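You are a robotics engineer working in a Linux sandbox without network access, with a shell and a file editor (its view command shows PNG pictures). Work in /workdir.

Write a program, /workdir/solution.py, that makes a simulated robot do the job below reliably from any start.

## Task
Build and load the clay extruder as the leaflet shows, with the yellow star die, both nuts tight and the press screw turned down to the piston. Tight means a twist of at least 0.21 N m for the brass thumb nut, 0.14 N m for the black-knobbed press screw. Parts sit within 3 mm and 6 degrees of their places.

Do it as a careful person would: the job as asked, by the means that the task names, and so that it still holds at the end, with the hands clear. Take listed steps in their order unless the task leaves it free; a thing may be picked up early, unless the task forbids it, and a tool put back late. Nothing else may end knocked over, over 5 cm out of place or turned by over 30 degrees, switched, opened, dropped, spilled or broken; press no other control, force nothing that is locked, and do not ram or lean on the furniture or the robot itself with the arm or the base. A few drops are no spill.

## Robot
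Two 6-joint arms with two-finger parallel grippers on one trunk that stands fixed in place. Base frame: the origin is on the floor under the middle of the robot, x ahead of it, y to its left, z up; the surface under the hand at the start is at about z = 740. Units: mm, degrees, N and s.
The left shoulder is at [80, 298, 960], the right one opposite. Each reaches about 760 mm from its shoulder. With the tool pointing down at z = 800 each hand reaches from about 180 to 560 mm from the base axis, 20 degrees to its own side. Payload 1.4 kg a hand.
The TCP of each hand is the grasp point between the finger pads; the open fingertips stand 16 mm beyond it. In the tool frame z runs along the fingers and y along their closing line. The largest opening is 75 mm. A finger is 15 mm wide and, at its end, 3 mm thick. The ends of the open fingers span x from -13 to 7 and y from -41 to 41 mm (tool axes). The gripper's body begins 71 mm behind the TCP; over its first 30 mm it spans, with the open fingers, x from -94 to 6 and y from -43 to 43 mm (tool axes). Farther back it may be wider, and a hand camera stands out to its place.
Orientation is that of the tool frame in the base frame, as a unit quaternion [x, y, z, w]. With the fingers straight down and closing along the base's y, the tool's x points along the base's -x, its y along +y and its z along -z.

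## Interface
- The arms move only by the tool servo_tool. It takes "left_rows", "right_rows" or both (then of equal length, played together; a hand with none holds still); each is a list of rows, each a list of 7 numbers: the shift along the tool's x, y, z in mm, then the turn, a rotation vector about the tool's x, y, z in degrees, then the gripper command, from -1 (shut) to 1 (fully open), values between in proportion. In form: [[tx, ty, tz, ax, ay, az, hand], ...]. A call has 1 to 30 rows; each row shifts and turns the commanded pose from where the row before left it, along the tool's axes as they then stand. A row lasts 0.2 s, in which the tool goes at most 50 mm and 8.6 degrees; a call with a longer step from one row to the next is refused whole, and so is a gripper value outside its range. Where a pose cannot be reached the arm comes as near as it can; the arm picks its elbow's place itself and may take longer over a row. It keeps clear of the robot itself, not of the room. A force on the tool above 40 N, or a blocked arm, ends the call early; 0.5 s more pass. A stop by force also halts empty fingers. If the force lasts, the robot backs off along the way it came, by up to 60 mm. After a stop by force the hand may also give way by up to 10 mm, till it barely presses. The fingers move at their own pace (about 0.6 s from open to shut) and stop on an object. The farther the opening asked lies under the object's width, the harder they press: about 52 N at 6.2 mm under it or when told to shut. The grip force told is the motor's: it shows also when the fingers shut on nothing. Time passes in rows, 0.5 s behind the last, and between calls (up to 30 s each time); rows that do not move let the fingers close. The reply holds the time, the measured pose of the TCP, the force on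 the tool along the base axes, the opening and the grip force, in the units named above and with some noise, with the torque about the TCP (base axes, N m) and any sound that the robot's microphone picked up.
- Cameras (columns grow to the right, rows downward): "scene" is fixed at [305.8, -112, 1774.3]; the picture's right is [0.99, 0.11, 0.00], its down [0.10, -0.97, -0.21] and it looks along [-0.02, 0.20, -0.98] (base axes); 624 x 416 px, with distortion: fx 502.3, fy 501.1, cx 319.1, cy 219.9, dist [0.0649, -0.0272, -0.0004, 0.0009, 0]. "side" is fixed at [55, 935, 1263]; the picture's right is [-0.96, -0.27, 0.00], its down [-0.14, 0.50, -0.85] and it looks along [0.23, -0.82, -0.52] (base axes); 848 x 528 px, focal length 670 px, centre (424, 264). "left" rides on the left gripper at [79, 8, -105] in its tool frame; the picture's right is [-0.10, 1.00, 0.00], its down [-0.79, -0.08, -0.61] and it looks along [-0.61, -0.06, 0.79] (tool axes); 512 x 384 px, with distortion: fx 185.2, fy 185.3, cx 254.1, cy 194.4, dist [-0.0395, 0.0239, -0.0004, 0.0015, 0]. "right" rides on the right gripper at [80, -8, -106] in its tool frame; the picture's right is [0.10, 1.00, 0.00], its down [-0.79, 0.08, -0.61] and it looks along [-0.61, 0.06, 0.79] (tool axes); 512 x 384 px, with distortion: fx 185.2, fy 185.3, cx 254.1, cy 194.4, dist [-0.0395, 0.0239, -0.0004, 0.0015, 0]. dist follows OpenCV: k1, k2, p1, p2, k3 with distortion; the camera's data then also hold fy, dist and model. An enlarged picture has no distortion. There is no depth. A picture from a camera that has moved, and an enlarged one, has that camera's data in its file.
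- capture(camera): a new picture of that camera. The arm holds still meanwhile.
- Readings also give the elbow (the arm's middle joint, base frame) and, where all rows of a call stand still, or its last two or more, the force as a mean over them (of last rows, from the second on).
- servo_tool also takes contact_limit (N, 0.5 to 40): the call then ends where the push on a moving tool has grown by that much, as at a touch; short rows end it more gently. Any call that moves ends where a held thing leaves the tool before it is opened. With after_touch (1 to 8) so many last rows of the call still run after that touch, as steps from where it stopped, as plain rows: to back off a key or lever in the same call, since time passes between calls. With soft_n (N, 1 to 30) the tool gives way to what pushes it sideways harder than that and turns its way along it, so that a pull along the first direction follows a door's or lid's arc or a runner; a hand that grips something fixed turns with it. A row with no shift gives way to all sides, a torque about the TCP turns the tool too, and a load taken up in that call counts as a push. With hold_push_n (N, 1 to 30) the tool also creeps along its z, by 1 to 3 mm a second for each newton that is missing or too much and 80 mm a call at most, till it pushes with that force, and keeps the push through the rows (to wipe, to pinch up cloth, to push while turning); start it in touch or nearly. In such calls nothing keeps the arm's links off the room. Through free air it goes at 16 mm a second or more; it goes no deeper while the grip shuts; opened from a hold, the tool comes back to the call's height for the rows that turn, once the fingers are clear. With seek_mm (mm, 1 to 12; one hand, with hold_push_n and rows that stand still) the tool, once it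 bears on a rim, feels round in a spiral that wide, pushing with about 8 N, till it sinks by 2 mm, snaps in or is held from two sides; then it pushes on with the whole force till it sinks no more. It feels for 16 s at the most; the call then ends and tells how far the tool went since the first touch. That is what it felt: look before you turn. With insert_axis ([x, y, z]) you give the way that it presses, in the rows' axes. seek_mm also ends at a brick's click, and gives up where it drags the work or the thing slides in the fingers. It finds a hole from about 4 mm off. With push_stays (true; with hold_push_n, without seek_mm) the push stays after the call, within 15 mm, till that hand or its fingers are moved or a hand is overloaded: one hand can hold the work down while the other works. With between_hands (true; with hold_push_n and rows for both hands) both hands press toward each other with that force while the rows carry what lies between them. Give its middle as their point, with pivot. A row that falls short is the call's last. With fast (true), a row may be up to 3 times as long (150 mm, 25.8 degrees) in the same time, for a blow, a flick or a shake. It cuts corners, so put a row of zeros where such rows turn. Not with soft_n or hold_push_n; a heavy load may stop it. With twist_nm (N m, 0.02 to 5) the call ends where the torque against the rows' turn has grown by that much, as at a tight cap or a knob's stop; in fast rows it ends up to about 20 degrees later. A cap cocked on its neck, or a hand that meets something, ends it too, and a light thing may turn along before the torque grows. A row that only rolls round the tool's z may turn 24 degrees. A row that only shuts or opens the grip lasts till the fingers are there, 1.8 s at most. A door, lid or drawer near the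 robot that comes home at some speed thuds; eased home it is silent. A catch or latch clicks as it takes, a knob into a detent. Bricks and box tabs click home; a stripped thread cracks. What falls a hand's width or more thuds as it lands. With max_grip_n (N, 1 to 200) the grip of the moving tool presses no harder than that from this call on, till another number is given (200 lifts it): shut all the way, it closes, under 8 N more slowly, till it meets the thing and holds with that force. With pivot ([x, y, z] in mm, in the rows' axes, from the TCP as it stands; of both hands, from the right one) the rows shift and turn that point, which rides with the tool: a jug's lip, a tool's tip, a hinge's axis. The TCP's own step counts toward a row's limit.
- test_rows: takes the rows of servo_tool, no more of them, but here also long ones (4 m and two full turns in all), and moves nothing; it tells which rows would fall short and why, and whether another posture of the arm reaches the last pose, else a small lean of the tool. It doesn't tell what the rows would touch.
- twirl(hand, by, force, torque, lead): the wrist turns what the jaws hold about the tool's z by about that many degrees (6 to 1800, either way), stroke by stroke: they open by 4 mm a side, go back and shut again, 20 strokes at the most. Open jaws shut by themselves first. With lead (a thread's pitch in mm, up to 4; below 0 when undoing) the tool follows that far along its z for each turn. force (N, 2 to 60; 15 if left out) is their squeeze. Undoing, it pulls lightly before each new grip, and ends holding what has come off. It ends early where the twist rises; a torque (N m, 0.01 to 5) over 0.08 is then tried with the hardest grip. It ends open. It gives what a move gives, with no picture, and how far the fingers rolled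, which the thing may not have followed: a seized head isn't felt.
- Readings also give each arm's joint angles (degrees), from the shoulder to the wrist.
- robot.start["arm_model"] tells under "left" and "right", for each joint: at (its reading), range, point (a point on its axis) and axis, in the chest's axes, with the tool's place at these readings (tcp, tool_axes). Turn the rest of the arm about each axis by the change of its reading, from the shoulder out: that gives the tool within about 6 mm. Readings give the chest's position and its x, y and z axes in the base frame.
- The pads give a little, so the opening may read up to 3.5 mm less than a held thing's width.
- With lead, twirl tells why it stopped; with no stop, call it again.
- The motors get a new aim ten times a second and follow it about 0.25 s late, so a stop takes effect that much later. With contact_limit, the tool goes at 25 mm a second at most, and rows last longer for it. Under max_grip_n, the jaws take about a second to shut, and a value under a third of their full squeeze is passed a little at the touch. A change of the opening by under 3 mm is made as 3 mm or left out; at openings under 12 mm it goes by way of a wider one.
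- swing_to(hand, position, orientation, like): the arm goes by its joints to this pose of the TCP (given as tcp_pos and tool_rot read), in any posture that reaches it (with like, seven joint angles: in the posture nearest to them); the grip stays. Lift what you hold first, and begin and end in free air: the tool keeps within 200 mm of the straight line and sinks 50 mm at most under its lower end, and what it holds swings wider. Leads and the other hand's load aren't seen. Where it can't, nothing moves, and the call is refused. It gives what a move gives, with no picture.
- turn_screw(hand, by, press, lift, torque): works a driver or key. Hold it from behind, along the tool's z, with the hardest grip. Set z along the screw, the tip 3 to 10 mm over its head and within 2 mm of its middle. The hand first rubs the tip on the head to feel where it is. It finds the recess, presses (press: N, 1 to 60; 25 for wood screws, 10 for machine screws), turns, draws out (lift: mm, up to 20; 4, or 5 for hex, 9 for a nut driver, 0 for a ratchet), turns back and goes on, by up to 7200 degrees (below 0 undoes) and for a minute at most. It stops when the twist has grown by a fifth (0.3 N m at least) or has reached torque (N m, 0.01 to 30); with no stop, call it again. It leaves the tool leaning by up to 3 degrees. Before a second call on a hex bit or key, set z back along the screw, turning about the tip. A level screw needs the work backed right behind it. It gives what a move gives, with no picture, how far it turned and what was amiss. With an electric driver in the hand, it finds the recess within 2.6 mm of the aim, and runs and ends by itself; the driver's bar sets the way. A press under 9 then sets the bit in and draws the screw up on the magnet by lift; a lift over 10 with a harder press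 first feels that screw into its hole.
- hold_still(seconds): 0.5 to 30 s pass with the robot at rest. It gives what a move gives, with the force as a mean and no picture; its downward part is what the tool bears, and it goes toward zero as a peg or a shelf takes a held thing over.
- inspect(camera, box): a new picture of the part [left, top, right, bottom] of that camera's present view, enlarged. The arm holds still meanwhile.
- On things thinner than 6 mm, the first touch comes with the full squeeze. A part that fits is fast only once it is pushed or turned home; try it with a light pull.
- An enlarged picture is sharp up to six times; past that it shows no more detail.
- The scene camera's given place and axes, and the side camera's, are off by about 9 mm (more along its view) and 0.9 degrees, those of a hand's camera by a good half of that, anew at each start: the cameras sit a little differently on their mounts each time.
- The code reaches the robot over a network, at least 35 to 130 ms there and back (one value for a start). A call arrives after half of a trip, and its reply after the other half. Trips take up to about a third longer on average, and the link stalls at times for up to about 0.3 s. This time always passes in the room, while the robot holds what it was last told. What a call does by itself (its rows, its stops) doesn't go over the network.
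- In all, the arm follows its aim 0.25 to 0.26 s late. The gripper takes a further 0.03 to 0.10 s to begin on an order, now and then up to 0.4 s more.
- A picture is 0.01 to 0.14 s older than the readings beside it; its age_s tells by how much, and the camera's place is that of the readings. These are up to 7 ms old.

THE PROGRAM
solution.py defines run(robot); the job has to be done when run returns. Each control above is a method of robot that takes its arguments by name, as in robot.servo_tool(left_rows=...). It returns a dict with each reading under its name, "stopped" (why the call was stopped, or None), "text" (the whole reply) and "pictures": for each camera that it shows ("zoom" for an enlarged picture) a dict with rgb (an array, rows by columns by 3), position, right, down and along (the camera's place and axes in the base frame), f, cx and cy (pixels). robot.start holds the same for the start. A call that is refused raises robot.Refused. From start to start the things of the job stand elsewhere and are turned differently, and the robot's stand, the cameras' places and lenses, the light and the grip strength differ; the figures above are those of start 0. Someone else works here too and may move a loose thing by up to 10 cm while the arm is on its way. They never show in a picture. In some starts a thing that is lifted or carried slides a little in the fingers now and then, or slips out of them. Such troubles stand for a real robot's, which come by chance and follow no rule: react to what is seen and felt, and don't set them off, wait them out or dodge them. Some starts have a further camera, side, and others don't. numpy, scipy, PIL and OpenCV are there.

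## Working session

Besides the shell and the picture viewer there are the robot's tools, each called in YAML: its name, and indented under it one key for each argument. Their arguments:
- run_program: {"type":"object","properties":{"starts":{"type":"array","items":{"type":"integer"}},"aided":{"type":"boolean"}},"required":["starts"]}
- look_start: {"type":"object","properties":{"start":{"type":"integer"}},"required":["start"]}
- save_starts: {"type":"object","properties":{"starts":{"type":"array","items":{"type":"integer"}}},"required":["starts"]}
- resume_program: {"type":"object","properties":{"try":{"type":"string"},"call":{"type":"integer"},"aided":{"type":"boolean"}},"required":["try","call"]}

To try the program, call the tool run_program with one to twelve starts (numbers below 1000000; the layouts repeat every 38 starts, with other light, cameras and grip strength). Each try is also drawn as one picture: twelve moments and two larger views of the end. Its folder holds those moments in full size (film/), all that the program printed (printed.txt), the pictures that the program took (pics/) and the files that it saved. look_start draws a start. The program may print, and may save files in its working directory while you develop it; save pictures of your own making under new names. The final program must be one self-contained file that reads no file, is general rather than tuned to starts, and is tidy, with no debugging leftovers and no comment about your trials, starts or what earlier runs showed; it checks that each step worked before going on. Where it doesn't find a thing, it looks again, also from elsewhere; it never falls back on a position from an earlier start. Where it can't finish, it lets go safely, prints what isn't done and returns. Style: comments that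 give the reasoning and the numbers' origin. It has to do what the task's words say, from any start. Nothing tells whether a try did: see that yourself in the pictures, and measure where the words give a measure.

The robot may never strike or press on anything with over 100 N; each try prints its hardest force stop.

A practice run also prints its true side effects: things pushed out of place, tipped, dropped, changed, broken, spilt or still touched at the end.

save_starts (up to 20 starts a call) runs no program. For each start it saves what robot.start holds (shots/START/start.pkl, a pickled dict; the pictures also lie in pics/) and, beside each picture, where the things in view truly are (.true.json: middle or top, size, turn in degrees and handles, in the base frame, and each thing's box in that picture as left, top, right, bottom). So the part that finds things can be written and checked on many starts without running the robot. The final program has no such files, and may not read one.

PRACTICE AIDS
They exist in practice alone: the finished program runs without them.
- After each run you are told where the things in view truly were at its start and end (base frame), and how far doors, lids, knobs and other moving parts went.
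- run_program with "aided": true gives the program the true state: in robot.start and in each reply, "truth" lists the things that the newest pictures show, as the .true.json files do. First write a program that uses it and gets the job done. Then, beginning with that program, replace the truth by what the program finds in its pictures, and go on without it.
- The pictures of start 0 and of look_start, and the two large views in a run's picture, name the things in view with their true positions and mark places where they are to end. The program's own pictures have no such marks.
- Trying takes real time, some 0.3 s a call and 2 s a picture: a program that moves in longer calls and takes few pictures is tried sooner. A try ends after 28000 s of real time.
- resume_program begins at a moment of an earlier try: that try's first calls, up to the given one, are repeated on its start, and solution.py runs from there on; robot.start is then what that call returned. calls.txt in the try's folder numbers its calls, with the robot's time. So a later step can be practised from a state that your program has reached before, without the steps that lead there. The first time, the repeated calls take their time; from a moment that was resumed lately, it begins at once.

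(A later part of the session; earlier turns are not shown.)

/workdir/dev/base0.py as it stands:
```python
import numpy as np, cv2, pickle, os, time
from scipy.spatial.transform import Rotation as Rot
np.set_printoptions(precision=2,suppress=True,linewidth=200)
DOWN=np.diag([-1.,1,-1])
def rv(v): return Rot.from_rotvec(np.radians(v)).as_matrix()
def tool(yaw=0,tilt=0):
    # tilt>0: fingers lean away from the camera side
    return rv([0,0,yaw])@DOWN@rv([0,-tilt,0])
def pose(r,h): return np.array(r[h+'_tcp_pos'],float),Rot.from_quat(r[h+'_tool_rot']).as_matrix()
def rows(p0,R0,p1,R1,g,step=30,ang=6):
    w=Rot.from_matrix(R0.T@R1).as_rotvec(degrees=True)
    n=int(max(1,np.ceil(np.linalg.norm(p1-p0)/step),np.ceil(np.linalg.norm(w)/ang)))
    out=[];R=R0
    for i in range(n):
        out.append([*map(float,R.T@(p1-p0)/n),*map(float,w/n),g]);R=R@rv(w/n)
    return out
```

```bash
cd /workdir; cat >> dev/base0.py <<'E'
class Arm:
    def __init__(s,robot,h):
        s.robot=robot;s.h=h;s.r=robot.start;s.p,s.R=pose(s.r,h);s.g=1;s.log=[]
    def go(s,p,R,g=None,**k):
        if g is not None:s.g=g
        p=np.array(p,float)
        rr=rows(s.p,s.R,p,R,s.g)
        while rr:
            s.r=s.robot.servo_tool(**{s.h+'_rows':rr[:30]},**k);rr=rr[30:]
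            if s.r['stopped']:print('STOP',s.r['stopped']);break
        s.p,s.R=p,R
        return s.r
    def shot(s,box=None,tag='',cam=None):
        r=s.robot.capture(camera=cam or s.h) if box is None else s.robot.inspect(camera=cam or s.h,box=[int(b) for b in box])
        pic=list(r['pictures'].values())[0]
        s.log.append(dict(tag=tag,h=s.h,pic=pic,r={k:v for k,v in s.r.items() if k!='pictures'},r2={k:v for k,v in r.items() if k!='pictures'},cmd=(s.p,s.R)))
        return pic
def proj(pic,P):
    d=np.asarray(P,float)-pic['position'];z=d@pic['along']
    return np.array([pic['cx']+pic['f']*(d@pic['right'])/z,pic['cy']+pic['f']*(d@pic['down'])/z]),z
def boxat(pic,P,size):
    c,z=proj(pic,P);w=pic['f']*size/z/2;H,W=pic['rgb'].shape[:2];h=w*H/W
    return [max(0,c[0]-w),max(0,c[1]-h),min(W,c[0]+w),min(H,c[1]+h)]
E
cat dev/base0.py > solution.py; cat >> solution.py <<'E'
def run(robot):
    L=Arm(robot,'left');R=Arm(robot,'right')
    R.go([250,-400,1000],tool(0)); L.go([250,520,1050],tool(0))
    side=robot.start['pictures']['side']
    t=time.time()
    for n,P,sz in (('stand',[383,120,827],300),('holder',[262,478,758],170),('barrel',[343,285,782],190),('pist',[430,370,780],190),('screw',[500,-16,760],230),('yoke',[330,-100,760],260)):
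        L.shot(boxat(side,P,sz),n,'side')
    print(time.time()-t)
    L.go([330,300,1000],tool(0)); L.shot(None,'L0')
    L.go([383,120,1000],tool(0)); L.shot(None,'L1')
    print(time.time()-t)
    pickle.dump(L.log,open('log.pkl','wb'))
E
```

```text
(no output)
```

run_program:
  starts: [0]

```text
start 0: the program ran to its end; ended at 9 s after 12 calls; force stops 0; side effects: none; picture: runs/004_start0/film.png
truly, at the start (base frame, mm): white catch tile middle [243.0, 205.0, 758.0], turned -90.0 degrees; silver die holder middle [262.0, 478.0, 758.0], turned 166.0 degrees; yellow star die middle [477.0, 147.0, 758.0], turned -162.0 degrees; aluminium barrel middle [343.0, 285.0, 782.0], turned -90.0 degrees; terracotta clay slug middle [258.0, 340.0, 772.0], turned -169.0 degrees; black piston middle [421.0, 391.0, 764.0], turned -174.0 degrees; steel spacer tube middle [438.0, 280.0, 789.0], turned -90.0 degrees; steel spacer tube middle [438.0, 350.0, 789.0], turned -90.0 degrees; red yoke middle [354.0, -65.0, 759.0], turned 97.0 degrees; brass thumb nut middle [291.0, -203.0, 759.0], turned 71.0 degrees; brass thumb nut middle [465.0, -135.0, 759.0], turned -75.0 degrees; black-knobbed press screw middle [529.0, -16.0, 755.0], turned -2.0 degrees; green strip die middle [238.0, -35.0, 758.0], turned -90.0 degrees; blue coil die middle [238.0, 125.0, 758.0], turned -90.0 degrees; extruder parts board middle [338.0, 120.0, 761.0], turned -90.0 degrees; red extruder stand middle [383.0, 120.0, 827.0], turned -90.0 degrees
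truly, at the end (base frame, mm): white catch tile middle [243.0, 205.0, 758.0], turned -90.0 degrees; silver die holder middle [262.0, 478.0, 758.0], turned 166.0 degrees; yellow star die middle [477.0, 147.0, 758.0], turned -162.0 degrees; aluminium barrel middle [343.0, 285.0, 782.0], turned -90.0 degrees; terracotta clay slug middle [258.0, 340.0, 772.0], turned -169.0 degrees; black piston middle [421.0, 391.0, 764.0], turned -174.0 degrees; steel spacer tube middle [438.0, 280.0, 789.0], turned -90.0 degrees; steel spacer tube middle [438.0, 350.0, 789.0], turned -90.0 degrees; red yoke middle [354.0, -65.0, 759.0], turned 97.0 degrees; brass thumb nut middle [291.0, -203.0, 759.0], turned 71.0 degrees; brass thumb nut middle [465.0, -135.0, 759.0], turned -75.0 degrees; black-knobbed press screw middle [529.0, -16.0, 755.0], turned -2.0 degrees; red extruder stand middle [383.0, 120.0, 827.0], turned -90.0 degrees; extruder parts board middle [338.0, 120.0, 761.0], turned -90.0 degrees; blue coil die middle [238.0, 125.0, 758.0], turned -90.0 degrees; green strip die middle [238.0, -35.0, 758.0], turned -90.0 degrees
3.0303573608398438
6.252363681793213
```

```bash
cd /workdir; d=$(ls -d runs/* | tail -1); cat $d/printed.txt; cat > dev/mont.py <<'E'
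import sys,cv2,numpy as np
def mont(ims,cols,w=None,out='/tmp/m.png'):
    ims=[cv2.imread(i) if isinstance(i,str) else i for i in ims]
    w=w or max(i.shape[1] for i in ims)
    ims=[cv2.resize(i,(w,int(i.shape[0]*w/i.shape[1])),interpolation=cv2.INTER_AREA) if i.shape[1]!=w else i for i in ims]
    h=max(i.shape[0] for i in ims)
    ims=[np.pad(i,((0,h-i.shape[0]),(0,0),(0,0))) for i in ims]
    while len(ims)%cols: ims.append(np.zeros_like(ims[0]))
    cv2.imwrite(out,np.vstack([np.hstack(ims[i:i+cols]) for i in range(0,len(ims),cols)]))
if __name__=='__main__':
    mont(sys.argv[3:],int(sys.argv[1]),int(sys.argv[2]) or None)
E
python3 dev/mont.py 2 0 $d/pics/*_zoom.png; ls $d/pics
```

```text
3.0303573608398438
6.252363681793213
000_left.json
000_left.png
000_right.json
000_right.png
000_scene.json
000_scene.png
000_side.json
000_side.png
003_zoom.json
003_zoom.png
005_zoom.json
005_zoom.png
006_zoom.json
006_zoom.png
007_zoom.json
007_zoom.png
008_zoom.json
008_zoom.png
009_zoom.json
009_zoom.png
011_left.json
011_left.png
013_left.json
013_left.png
```

View /tmp/m.png

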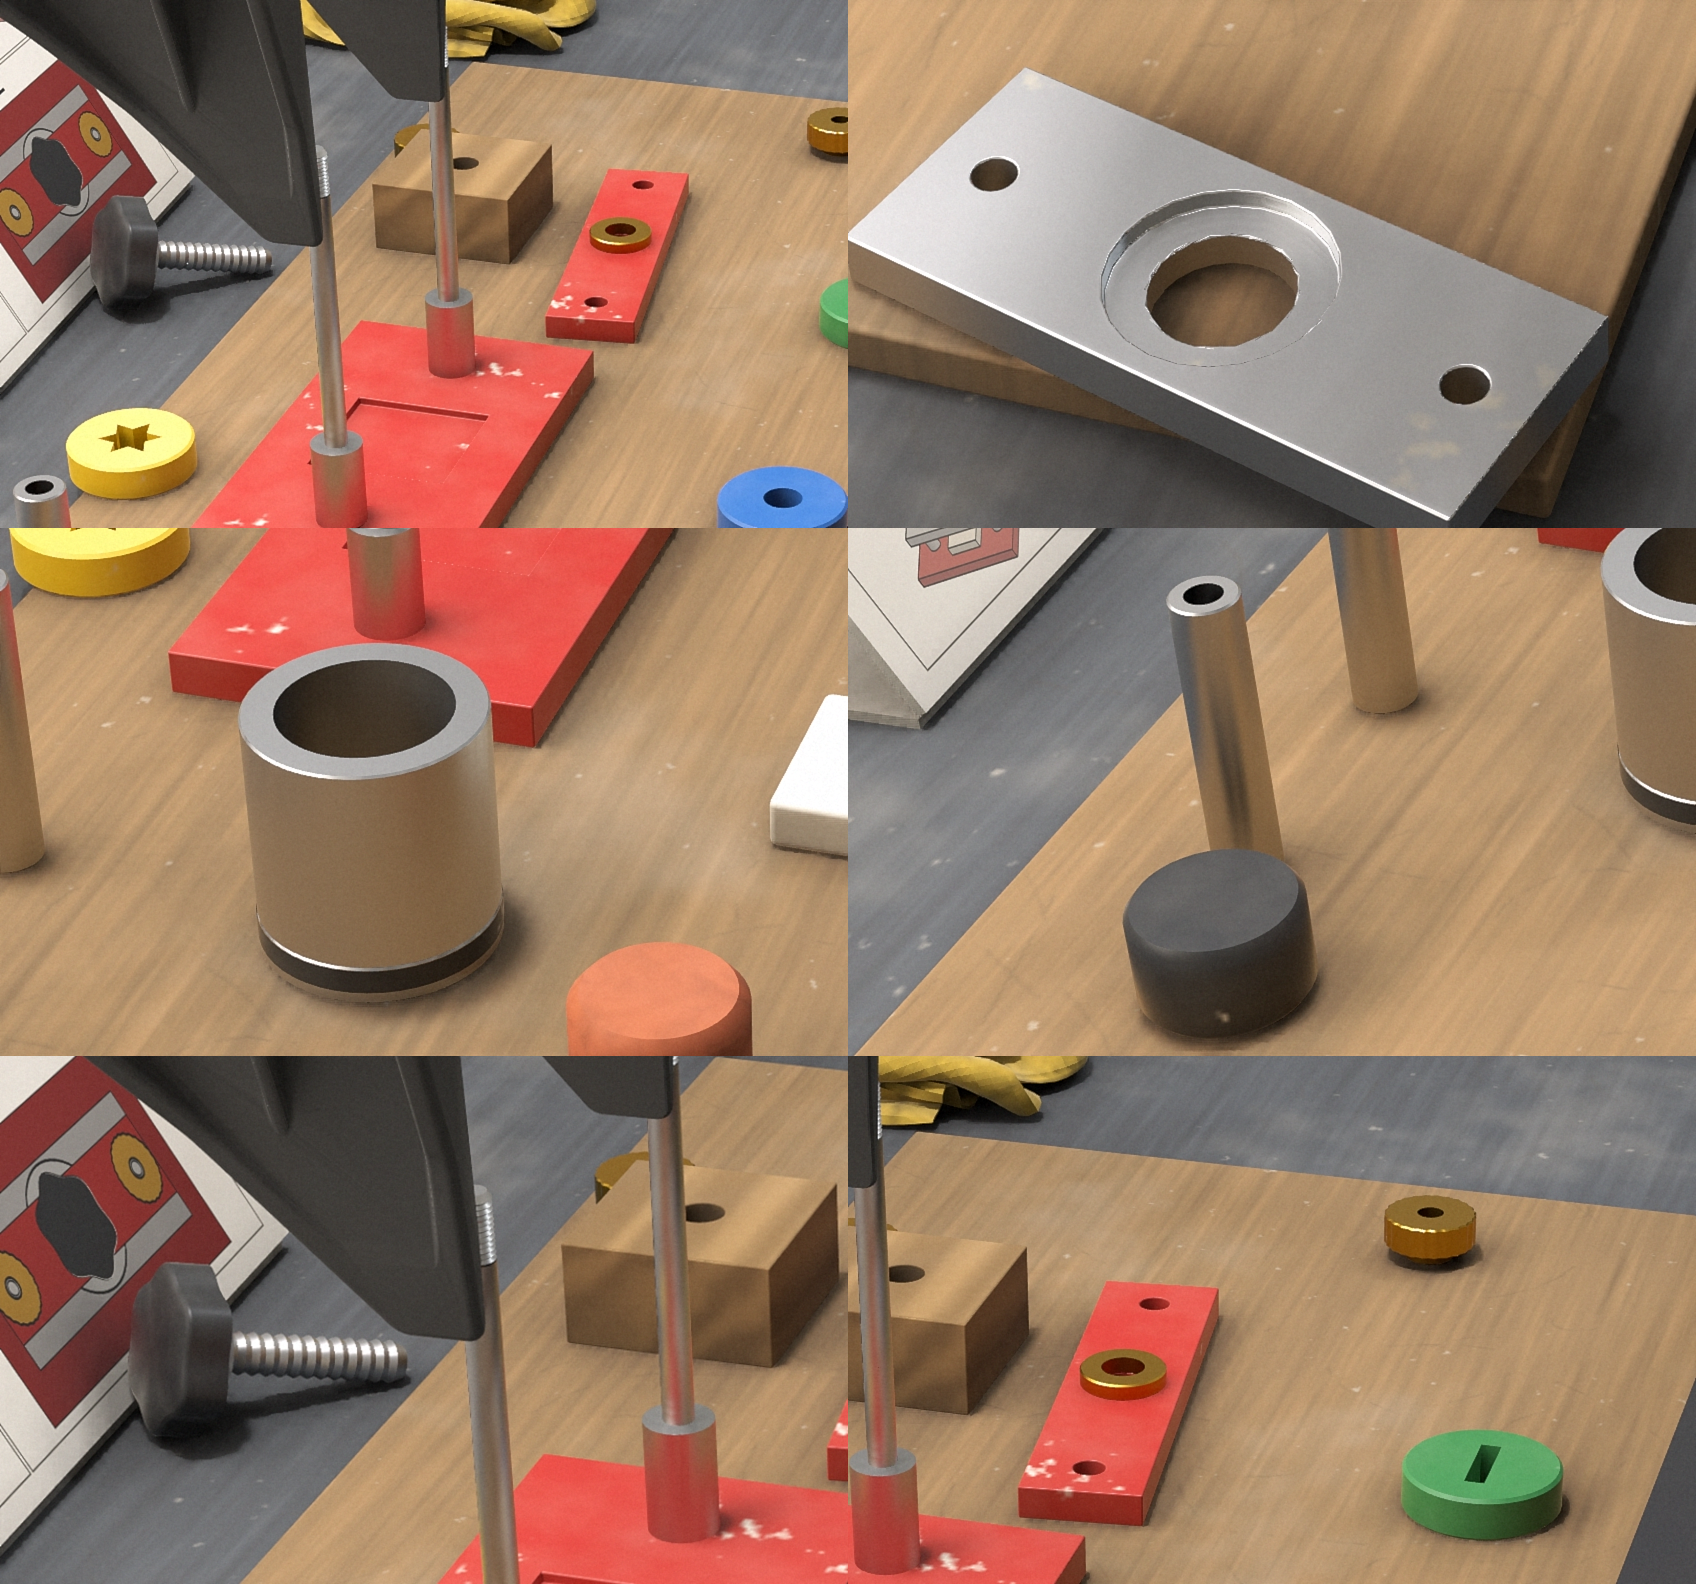

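```bash
cd /workdir; d=$(ls -d runs/* | tail -1); python3 dev/mont.py 2 900 $d/pics/011_left.png $d/pics/013_left.png
```

```text
(no output)
```

View /tmp/m.png

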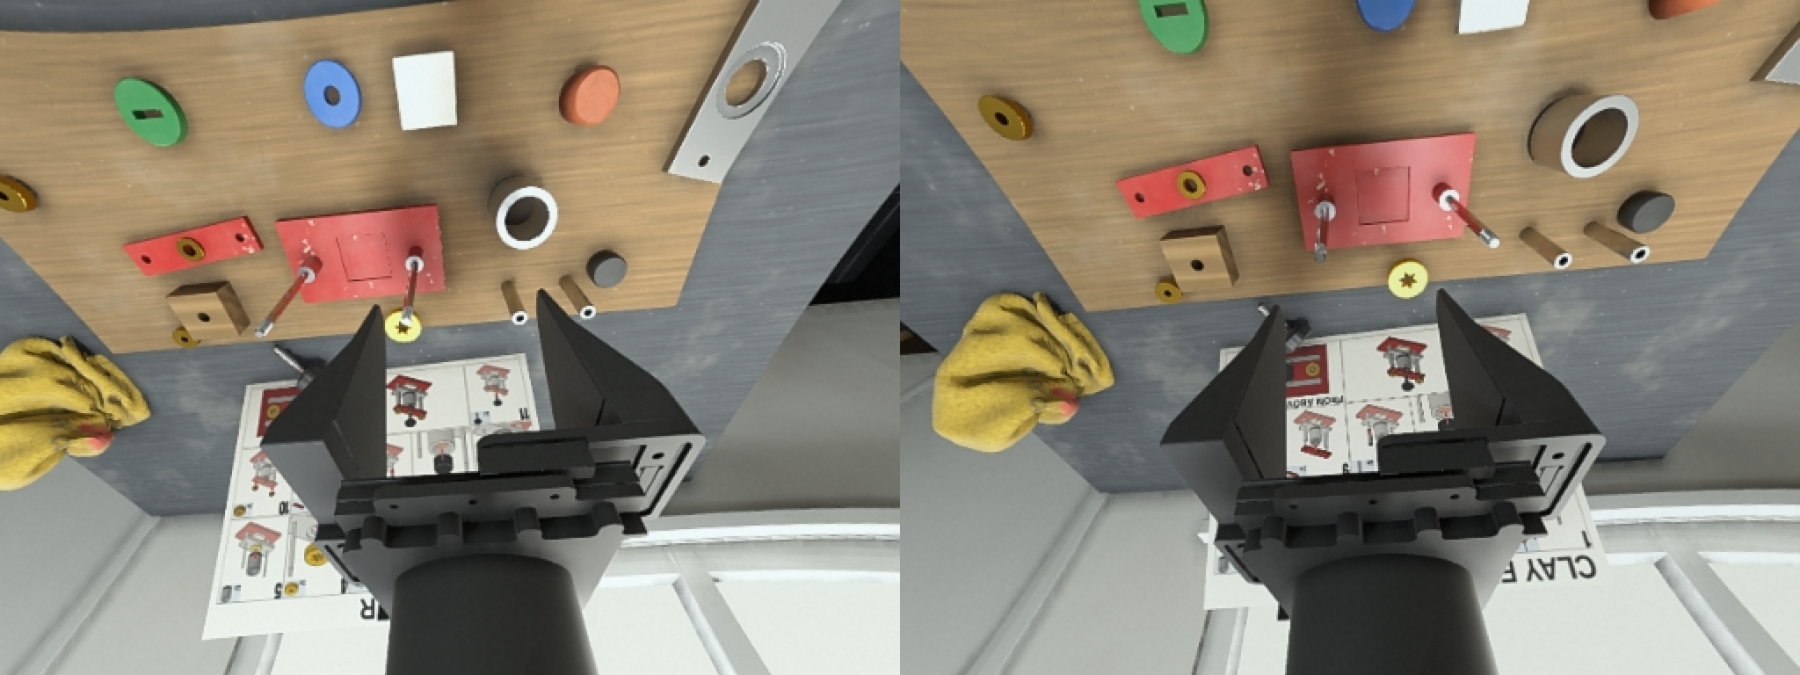

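```bash
cd /workdir; cat > dev/kin.py <<'E'
import numpy as np
from scipy.spatial.transform import Rotation as Rot
def rv(v): return Rot.from_rotvec(np.radians(v)).as_matrix()
def Rx(a):
    c,s=np.cos(np.radians(a)),np.sin(np.radians(a));return np.array([[1,0,0],[0,c,-s],[0,s,c]])
def Ry(a):
    c,s=np.cos(np.radians(a)),np.sin(np.radians(a));return np.array([[c,0,s],[0,1,0],[-s,0,c]])
def Rz(a):
    c,s=np.cos(np.radians(a)),np.sin(np.radians(a));return np.array([[c,-s,0],[s,c,0],[0,0,1]])
DOWN=np.diag([-1.,1,-1])
BASE={'left':np.array([60.,300,960]),'right':np.array([60.,-300,960])}
LO=np.array([-140,-88,-88,-178,-88,-118.]);HI=np.array([140,118,85,-2,88,118.])
def angles(h,j):
    s=1 if h=='left' else -1
    return np.array([-s*j[0],j[1],j[3]-90,j[4]-90,s*(j[5]-90),s*j[6]])
def fk(h,q,full=False):
    R=Rz(q[0]);p=BASE[h]+R@[20,0,0];P=[BASE[h],p];A=[np.array([0,0,1.]),R[:,1],R[:,1],R[:,1]]
    R=R@Ry(q[1]);p=p+R@[0,0,264];P.append(p)
    R=R@Ry(q[2]);p=p+R@[245,0,60];P.append(p)
    R=R@Ry(q[3]);p=p+R@[0,0,-74];P+=[p,p];A.append(R[:,0])
    R=R@Rx(q[4]);A.append(R[:,2]);R=R@Rz(q[5]);p=p+R@[-44,0,-166.3]
    return (p,R@DOWN,np.array(P),np.array(A)) if full else (p,R@DOWN)
def ik(h,p,R):
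    G=R@DOWN;w=p-G@[-44,0,-166.3]-BASE[h]
    q1=np.degrees(np.arctan2(w[1],w[0]));G=Rz(-q1)@G
    pitch=np.degrees(np.arctan2(G[0,2],G[2,2]));q5=-np.degrees(np.arcsin(np.clip(G[1,2],-1,1)));q6=np.degrees(np.arctan2(G[1,0],G[1,1]))
    x=np.hypot(w[0],w[1])-20+74*np.sin(np.radians(pitch));z=w[2]+74*np.cos(np.radians(pitch))
    l2=np.hypot(245,60);c=(x*x+z*z-264**2-l2**2)/(2*264*l2)
    if abs(c)>1:return None
    e=np.arccos(c);q2=np.degrees(np.arctan2(x,z)-np.arctan2(l2*np.sin(e),264+l2*c));q3=np.degrees(e-np.arctan2(245,60))
    return np.array([q1,q2,q3,pitch-q2-q3,q5,q6])
def ok(q,m=3): return q is not None and (q>LO+m).all() and (q<HI-m).all() and q[2]>-62
E
python3 - <<'E'
import sys;sys.path.insert(0,'/workdir/dev')
from kin import *
import pickle
np.set_printoptions(precision=2,suppress=True,linewidth=200)
for s in (0,6):
  d=pickle.load(open(f'/workdir/shots/{s}/start.pkl','rb'))
  for h in BASE:
    q=angles(h,d[h+'_joint angles']);p,R=fk(h,q);print(p-d[h+'_tcp_pos'],q,ik(h,p,R)-q)
def tool(yaw=0,tilt=0): return Rz(yaw)@Ry(-tilt)@DOWN
# minimal tilt needed for each stand place
for sx,sy in [(383,120),(433,-30),(433,70),(433,170),(483,20),(483,70),(483,120),(533,70),(533,120),(533,170)]:
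  out=[]
  for h in BASE:
    for name,dy,z,yaws in(('plate',0,900,(90,-90)),('nutL',55,915,None),('nutR',-55,915,None)):
      p=np.array([sx,sy+dy,z]);best=None
      for t in range(0,61,5):
        if yaws: 
            if any(ok(ik(h,p,tool(y,t))) or ok(ik(h,p,tool(y,-t))) for y in yaws):best=t;break
        else:
            a=np.degrees(np.arctan2(*(p-BASE[h])[[1,0]]))
            if all(ok(ik(h,p,tool(a+y,t))) for y in(-45,0,45)):best=t;break
      out.append(f'{h[0]}{name}:{best}')
  print(sx,sy,out)
E
```

```text
[ 0.03 -0.2  -0.17] [-5.1 -0.8  6.4 -6.3  0.6  5. ] [-0.  0. -0.  0.  0.  0.]
[-0.11 -0.13  0.13] [ 47.3  23.3 -12.4  -9.6   0.4 -46.9] [ 0. -0. -0.  0.  0. -0.]
[-0.02  0.06  0.09] [ 42.4   4.7  13.  -18.4   0.9 -42.4] [ 0. -0.  0. -0. -0.  0.]
[ 0.16 -0.01  0.24] [-24.2   5.8  10.1 -16.   -1.1  23.9] [ 0. -0. -0.  0.  0.  0.]
383 120 ['lplate:0', 'lnutL:0', 'lnutR:0', 'rplate:20', 'rnutL:40', 'rnutR:10']
433 -30 ['lplate:15', 'lnutL:5', 'lnutR:25', 'rplate:0', 'rnutL:15', 'rnutR:0']
433 70 ['lplate:0', 'lnutL:0', 'lnutR:10', 'rplate:20', 'rnutL:35', 'rnutR:10']
433 170 ['lplate:0', 'lnutL:0', 'lnutR:0', 'rplate:40', 'rnutL:60', 'rnutR:35']
483 20 ['lplate:15', 'lnutL:10', 'lnutR:30', 'rplate:25', 'rnutL:35', 'rnutR:15']
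483 70 ['lplate:0', 'lnutL:5', 'lnutR:20', 'rplate:35', 'rnutL:45', 'rnutR:25']
483 120 ['lplate:0', 'lnutL:5', 'lnutR:10', 'rplate:45', 'rnutL:60', 'rnutR:35']
533 70 ['lplate:10', 'lnutL:15', 'lnutR:30', 'rplate:50', 'rnutL:60', 'rnutR:35']
533 120 ['lplate:5', 'lnutL:10', 'lnutR:25', 'rplate:60', 'rnutL:None', 'rnutR:45']
533 170 ['lplate:0', 'lnutL:10', 'lnutR:20', 'rplate:None', 'rnutL:None', 'rnutR:55']
```

```bash
cd /workdir; cat > solution.py <<'E'
import sys;sys.path.insert(0,'/workdir/dev')
from base0 import *
import kin
from kin import ik,ok,Rz,Ry,Rx
def tl(yaw=0,tilt=0,side=0): return Rz(yaw)@Rx(side)@Ry(-tilt)@DOWN
def predcam(start,h,p,R):
    c=start['pictures'][h];p0,R0=pose(start,h);M=R@R0.T
    return dict(c,position=p+M@(c['position']-p0),right=M@c['right'],down=M@c['down'],along=M@c['along'])
def run(robot):
    L=Arm(robot,'left');R=Arm(robot,'right')
    T={t['name']:np.array(t['centre']) for t in robot.start['truth']}
    S=T['red extruder stand'];S=np.array([S[0],S[1],790])
    rng=np.random.default_rng(1)
    R.go([250,-420,1000],tl(0))
    log=[]
    for A,N in ((L,50),(R,25)):
        n=0
        while n<N:
            p=np.array([rng.uniform(S[0]-130,S[0]+130),S[1]+rng.uniform(-200,200),rng.uniform(945,1020)])
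            Rr=tl(rng.uniform(-100,100),rng.uniform(-25,40),rng.uniform(-10,10))
            if not all(ok(ik(A.h,A.p+(p-A.p)*u,A.R@rv(u*Rot.from_matrix(A.R.T@Rr).as_rotvec(degrees=True))),4 if u>.2 else -2) for u in np.linspace(.1,1,10)):continue
            c=predcam(robot.start,A.h,p,Rr);uv,z=proj(c,S)
            if not(z>100 and 130<uv[0]<380 and 70<uv[1]<160):continue
            if (p+Rr@[-94,0,-71])[2]<940 or (p+Rr@[100,0,-90])[2]<940: continue
            A.go(p,Rr);n+=1
            A.shot(boxat(predcam(robot.start,A.h,*pose(A.r,A.h)),S,330),'cal')
        A.go([250,480 if A is L else -420,1000],tl(0))
    pickle.dump(L.log+R.log,open('log.pkl','wb'))
E
```

```text
(no output)
```

run_program:
  starts: [0,4,12]
  aided: true

```text
start 0: the program ran to its end; ended at 236 s after 153 calls; force stops 0; side effects: none; picture: runs/005_start0/film.png
truly, at the start (base frame, mm): white catch tile middle [243.0, 205.0, 758.0], turned -90.0 degrees; silver die holder middle [262.0, 478.0, 758.0], turned 166.0 degrees; yellow star die middle [477.0, 147.0, 758.0], turned -162.0 degrees; aluminium barrel middle [343.0, 285.0, 782.0], turned -90.0 degrees; terracotta clay slug middle [258.0, 340.0, 772.0], turned -169.0 degrees; black piston middle [421.0, 391.0, 764.0], turned -174.0 degrees; steel spacer tube middle [438.0, 280.0, 789.0], turned -90.0 degrees; steel spacer tube middle [438.0, 350.0, 789.0], turned -90.0 degrees; red yoke middle [354.0, -65.0, 759.0], turned 97.0 degrees; brass thumb nut middle [291.0, -203.0, 759.0], turned 71.0 degrees; brass thumb nut middle [465.0, -135.0, 759.0], turned -75.0 degrees; black-knobbed press screw middle [529.0, -16.0, 755.0], turned -2.0 degrees; green strip die middle [238.0, -35.0,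 758.0], turned -90.0 degrees; blue coil die middle [238.0, 125.0, 758.0], turned -90.0 degrees; extruder parts board middle [338.0, 120.0, 761.0], turned -90.0 degrees; red extruder stand middle [383.0, 120.0, 827.0], turned -90.0 degrees
truly, at the end (base frame, mm): white catch tile middle [243.0, 205.0, 758.0], turned -90.0 degrees; silver die holder middle [262.0, 478.0, 758.0], turned 166.0 degrees; yellow star die middle [477.0, 147.0, 758.0], turned -162.0 degrees; aluminium barrel middle [343.0, 285.0, 782.0], turned -90.0 degrees; terracotta clay slug middle [258.0, 340.0, 772.0], turned -169.0 degrees; black piston middle [421.0, 391.0, 764.0], turned -174.0 degrees; steel spacer tube middle [438.0, 280.0, 789.0], turned -90.0 degrees; steel spacer tube middle [438.0, 350.0, 789.0], turned -90.0 degrees; red yoke middle [354.0, -65.0, 759.0], turned 97.0 degrees; brass thumb nut middle [291.0, -203.0, 759.0], turned 71.0 degrees; brass thumb nut middle [465.0, -135.0, 759.0], turned -75.0 degrees; black-knobbed press screw middle [529.0, -16.0, 755.0], turned -2.0 degrees; yellow t-shirt middle [567.0, -375.0, 775.0], its own corners (two of the hem, then the upper outer ends) [[487.0, -370.0, 742.0], [562.0, -352.0, 741.0], [584.0, -473.0, 741.0], [506.0, -302.0, 743.0]], the middle of its top edge [659.0, -427.0, 742.0], 17% lying open; blue coil die middle [238.0, 125.0, 758.0], turned -90.0 degrees; red extruder stand middle [383.0, 120.0, 827.0], turned -90.0 degrees

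start 4: the program ran to its end; ended at 211 s after 153 calls; force stops 0; side effects: none; picture: runs/005_start4/film.png
truly, at the start (base frame, mm): white catch tile middle [293.0, 155.0, 758.0], turned -90.0 degrees; silver die holder middle [288.0, 316.0, 758.0], turned 83.0 degrees; yellow star die middle [530.0, 160.0, 758.0], turned 162.0 degrees; aluminium barrel middle [393.0, 235.0, 782.0], turned -90.0 degrees; terracotta clay slug middle [560.0, 361.0, 760.0], turned -7.0 degrees; black piston middle [367.0, 417.0, 764.0], turned -70.0 degrees; steel spacer tube middle [488.0, 230.0, 789.0], turned -90.0 degrees; steel spacer tube middle [488.0, 300.0, 789.0], turned -90.0 degrees; red yoke middle [422.0, -90.0, 759.0], turned -158.0 degrees; brass thumb nut middle [436.0, -200.0, 759.0], turned 79.0 degrees; brass thumb nut middle [273.0, -224.0, 759.0], turned 31.0 degrees; black-knobbed press screw middle [537.0, -5.0, 761.0], turned -16.0 degrees; green strip die middle [288.0, -85.0, 758.0], turned -90.0 degrees; blue coil die middle [288.0, 75.0, 758.0], turned -90.0 degrees; extruder parts board middle [388.0, 70.0, 761.0], turned -90.0 degrees; red extruder stand middle [433.0, 70.0, 827.0], turned -90.0 degrees
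truly, at the end (base frame, mm): white catch tile middle [293.0, 155.0, 758.0], turned -90.0 degrees; silver die holder middle [288.0, 316.0, 758.0], turned 83.0 degrees; yellow star die middle [530.0, 160.0, 758.0], turned 162.0 degrees; aluminium barrel middle [393.0, 235.0, 782.0], turned -90.0 degrees; terracotta clay slug middle [560.0, 361.0, 760.0], turned -7.0 degrees; black piston middle [367.0, 417.0, 764.0], turned -70.0 degrees; steel spacer tube middle [488.0, 230.0, 789.0], turned -90.0 degrees; steel spacer tube middle [488.0, 300.0, 789.0], turned -90.0 degrees; red yoke middle [422.0, -90.0, 759.0], turned -158.0 degrees; brass thumb nut middle [436.0, -200.0, 759.0], turned 79.0 degrees; brass thumb nut middle [273.0, -224.0, 759.0], turned 31.0 degrees; black-knobbed press screw middle [537.0, -5.0, 761.0], turned -16.0 degrees; green strip die middle [288.0, -85.0, 758.0], turned -90.0 degrees; yellow t-shirt middle [617.0, -425.0, 775.0], its own corners (two of the hem, then the upper outer ends) [[537.0, -420.0, 742.0], [612.0, -402.0, 741.0], [634.0, -523.0, 741.0], [556.0, -352.0, 743.0]], the middle of its top edge [709.0, -477.0, 742.0], 17% lying open

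start 12: the program ran to its end; ended at 217 s after 153 calls; force stops 0; side effects: none; picture: runs/005_start12/film.png
truly, at the start (base frame, mm): white catch tile middle [270.0, 164.0, 758.0], turned -81.0 degrees; silver die holder middle [272.0, 284.0, 758.0], turned 123.0 degrees; yellow star die middle [288.0, -5.0, 758.0], turned -90.0 degrees; aluminium barrel middle [393.0, 235.0, 782.0], turned -90.0 degrees; terracotta clay slug middle [429.0, 493.0, 760.0], turned 160.0 degrees; black piston middle [375.0, 377.0, 764.0], turned -163.0 degrees; steel spacer tube middle [488.0, 230.0, 789.0], turned -90.0 degrees; steel spacer tube middle [488.0, 300.0, 789.0], turned -90.0 degrees; red yoke middle [373.0, -145.0, 759.0], turned -90.0 degrees; brass thumb nut middle [458.0, -206.0, 759.0], turned -162.0 degrees; brass thumb nut middle [257.0, -301.0, 759.0], turned 69.0 degrees; black-knobbed press screw middle [513.0, 161.0, 767.0], turned 114.0 degrees; green strip die middle [288.0, -85.0, 758.0], turned -90.0 degrees; blue coil die middle [288.0, 75.0, 758.0], turned -90.0 degrees; extruder parts board middle [388.0, 70.0, 761.0], turned -90.0 degrees; red extruder stand middle [433.0, 70.0, 827.0], turned -90.0 degrees
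truly, at the end (base frame, mm): white catch tile middle [270.0, 164.0, 758.0], turned -81.0 degrees; silver die holder middle [272.0, 284.0, 758.0], turned 123.0 degrees; yellow star die middle [288.0, -5.0, 758.0], turned -90.0 degrees; aluminium barrel middle [393.0, 235.0, 782.0], turned -90.0 degrees; terracotta clay slug middle [429.0, 493.0, 760.0], turned 160.0 degrees; black piston middle [375.0, 377.0, 764.0], turned -163.0 degrees; steel spacer tube middle [488.0, 230.0, 789.0], turned -90.0 degrees; steel spacer tube middle [488.0, 300.0, 789.0], turned -90.0 degrees; red yoke middle [373.0, -145.0, 759.0], turned -90.0 degrees; brass thumb nut middle [458.0, -206.0, 759.0], turned -162.0 degrees; brass thumb nut middle [257.0, -301.0, 759.0], turned 69.0 degrees; black-knobbed press screw middle [513.0, 161.0, 767.0], turned 114.0 degrees; green strip die middle [288.0, -85.0, 758.0], turned -90.0 degrees; yellow t-shirt middle [617.0, -425.0, 775.0], its own corners (two of the hem, then the upper outer ends) [[536.0, -420.0, 742.0], [612.0, -402.0, 741.0], [633.0, -523.0, 741.0], [556.0, -352.0, 743.0]], the middle of its top edge [709.0, -478.0, 742.0], 17% lying open
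```

```bash
cd /workdir; ls -lat runs | head; d=$(ls -d runs/* | tail -1); python3 dev/mont.py 4 450 $(ls $d/pics/*_zoom.png | head -12)
```

```text
total 32
drwxr-xr-x 4 agent agent 4096 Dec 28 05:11 005_start0
drwxr-xr-x 4 agent agent 4096 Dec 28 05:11 005_start12
drwxr-xr-x 4 agent agent 4096 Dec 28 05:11 005_start4
drwxr-xr-x 8 agent agent 4096 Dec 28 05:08 .
drwxr-xr-x 4 agent agent 4096 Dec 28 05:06 004_start0
drwxr-xr-x 4 agent agent 4096 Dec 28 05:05 003_start0
drwxr-xr-x 7 agent agent 4096 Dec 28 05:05 ..
drwxr-xr-x 4 agent agent 4096 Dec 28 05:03 002_start0
```

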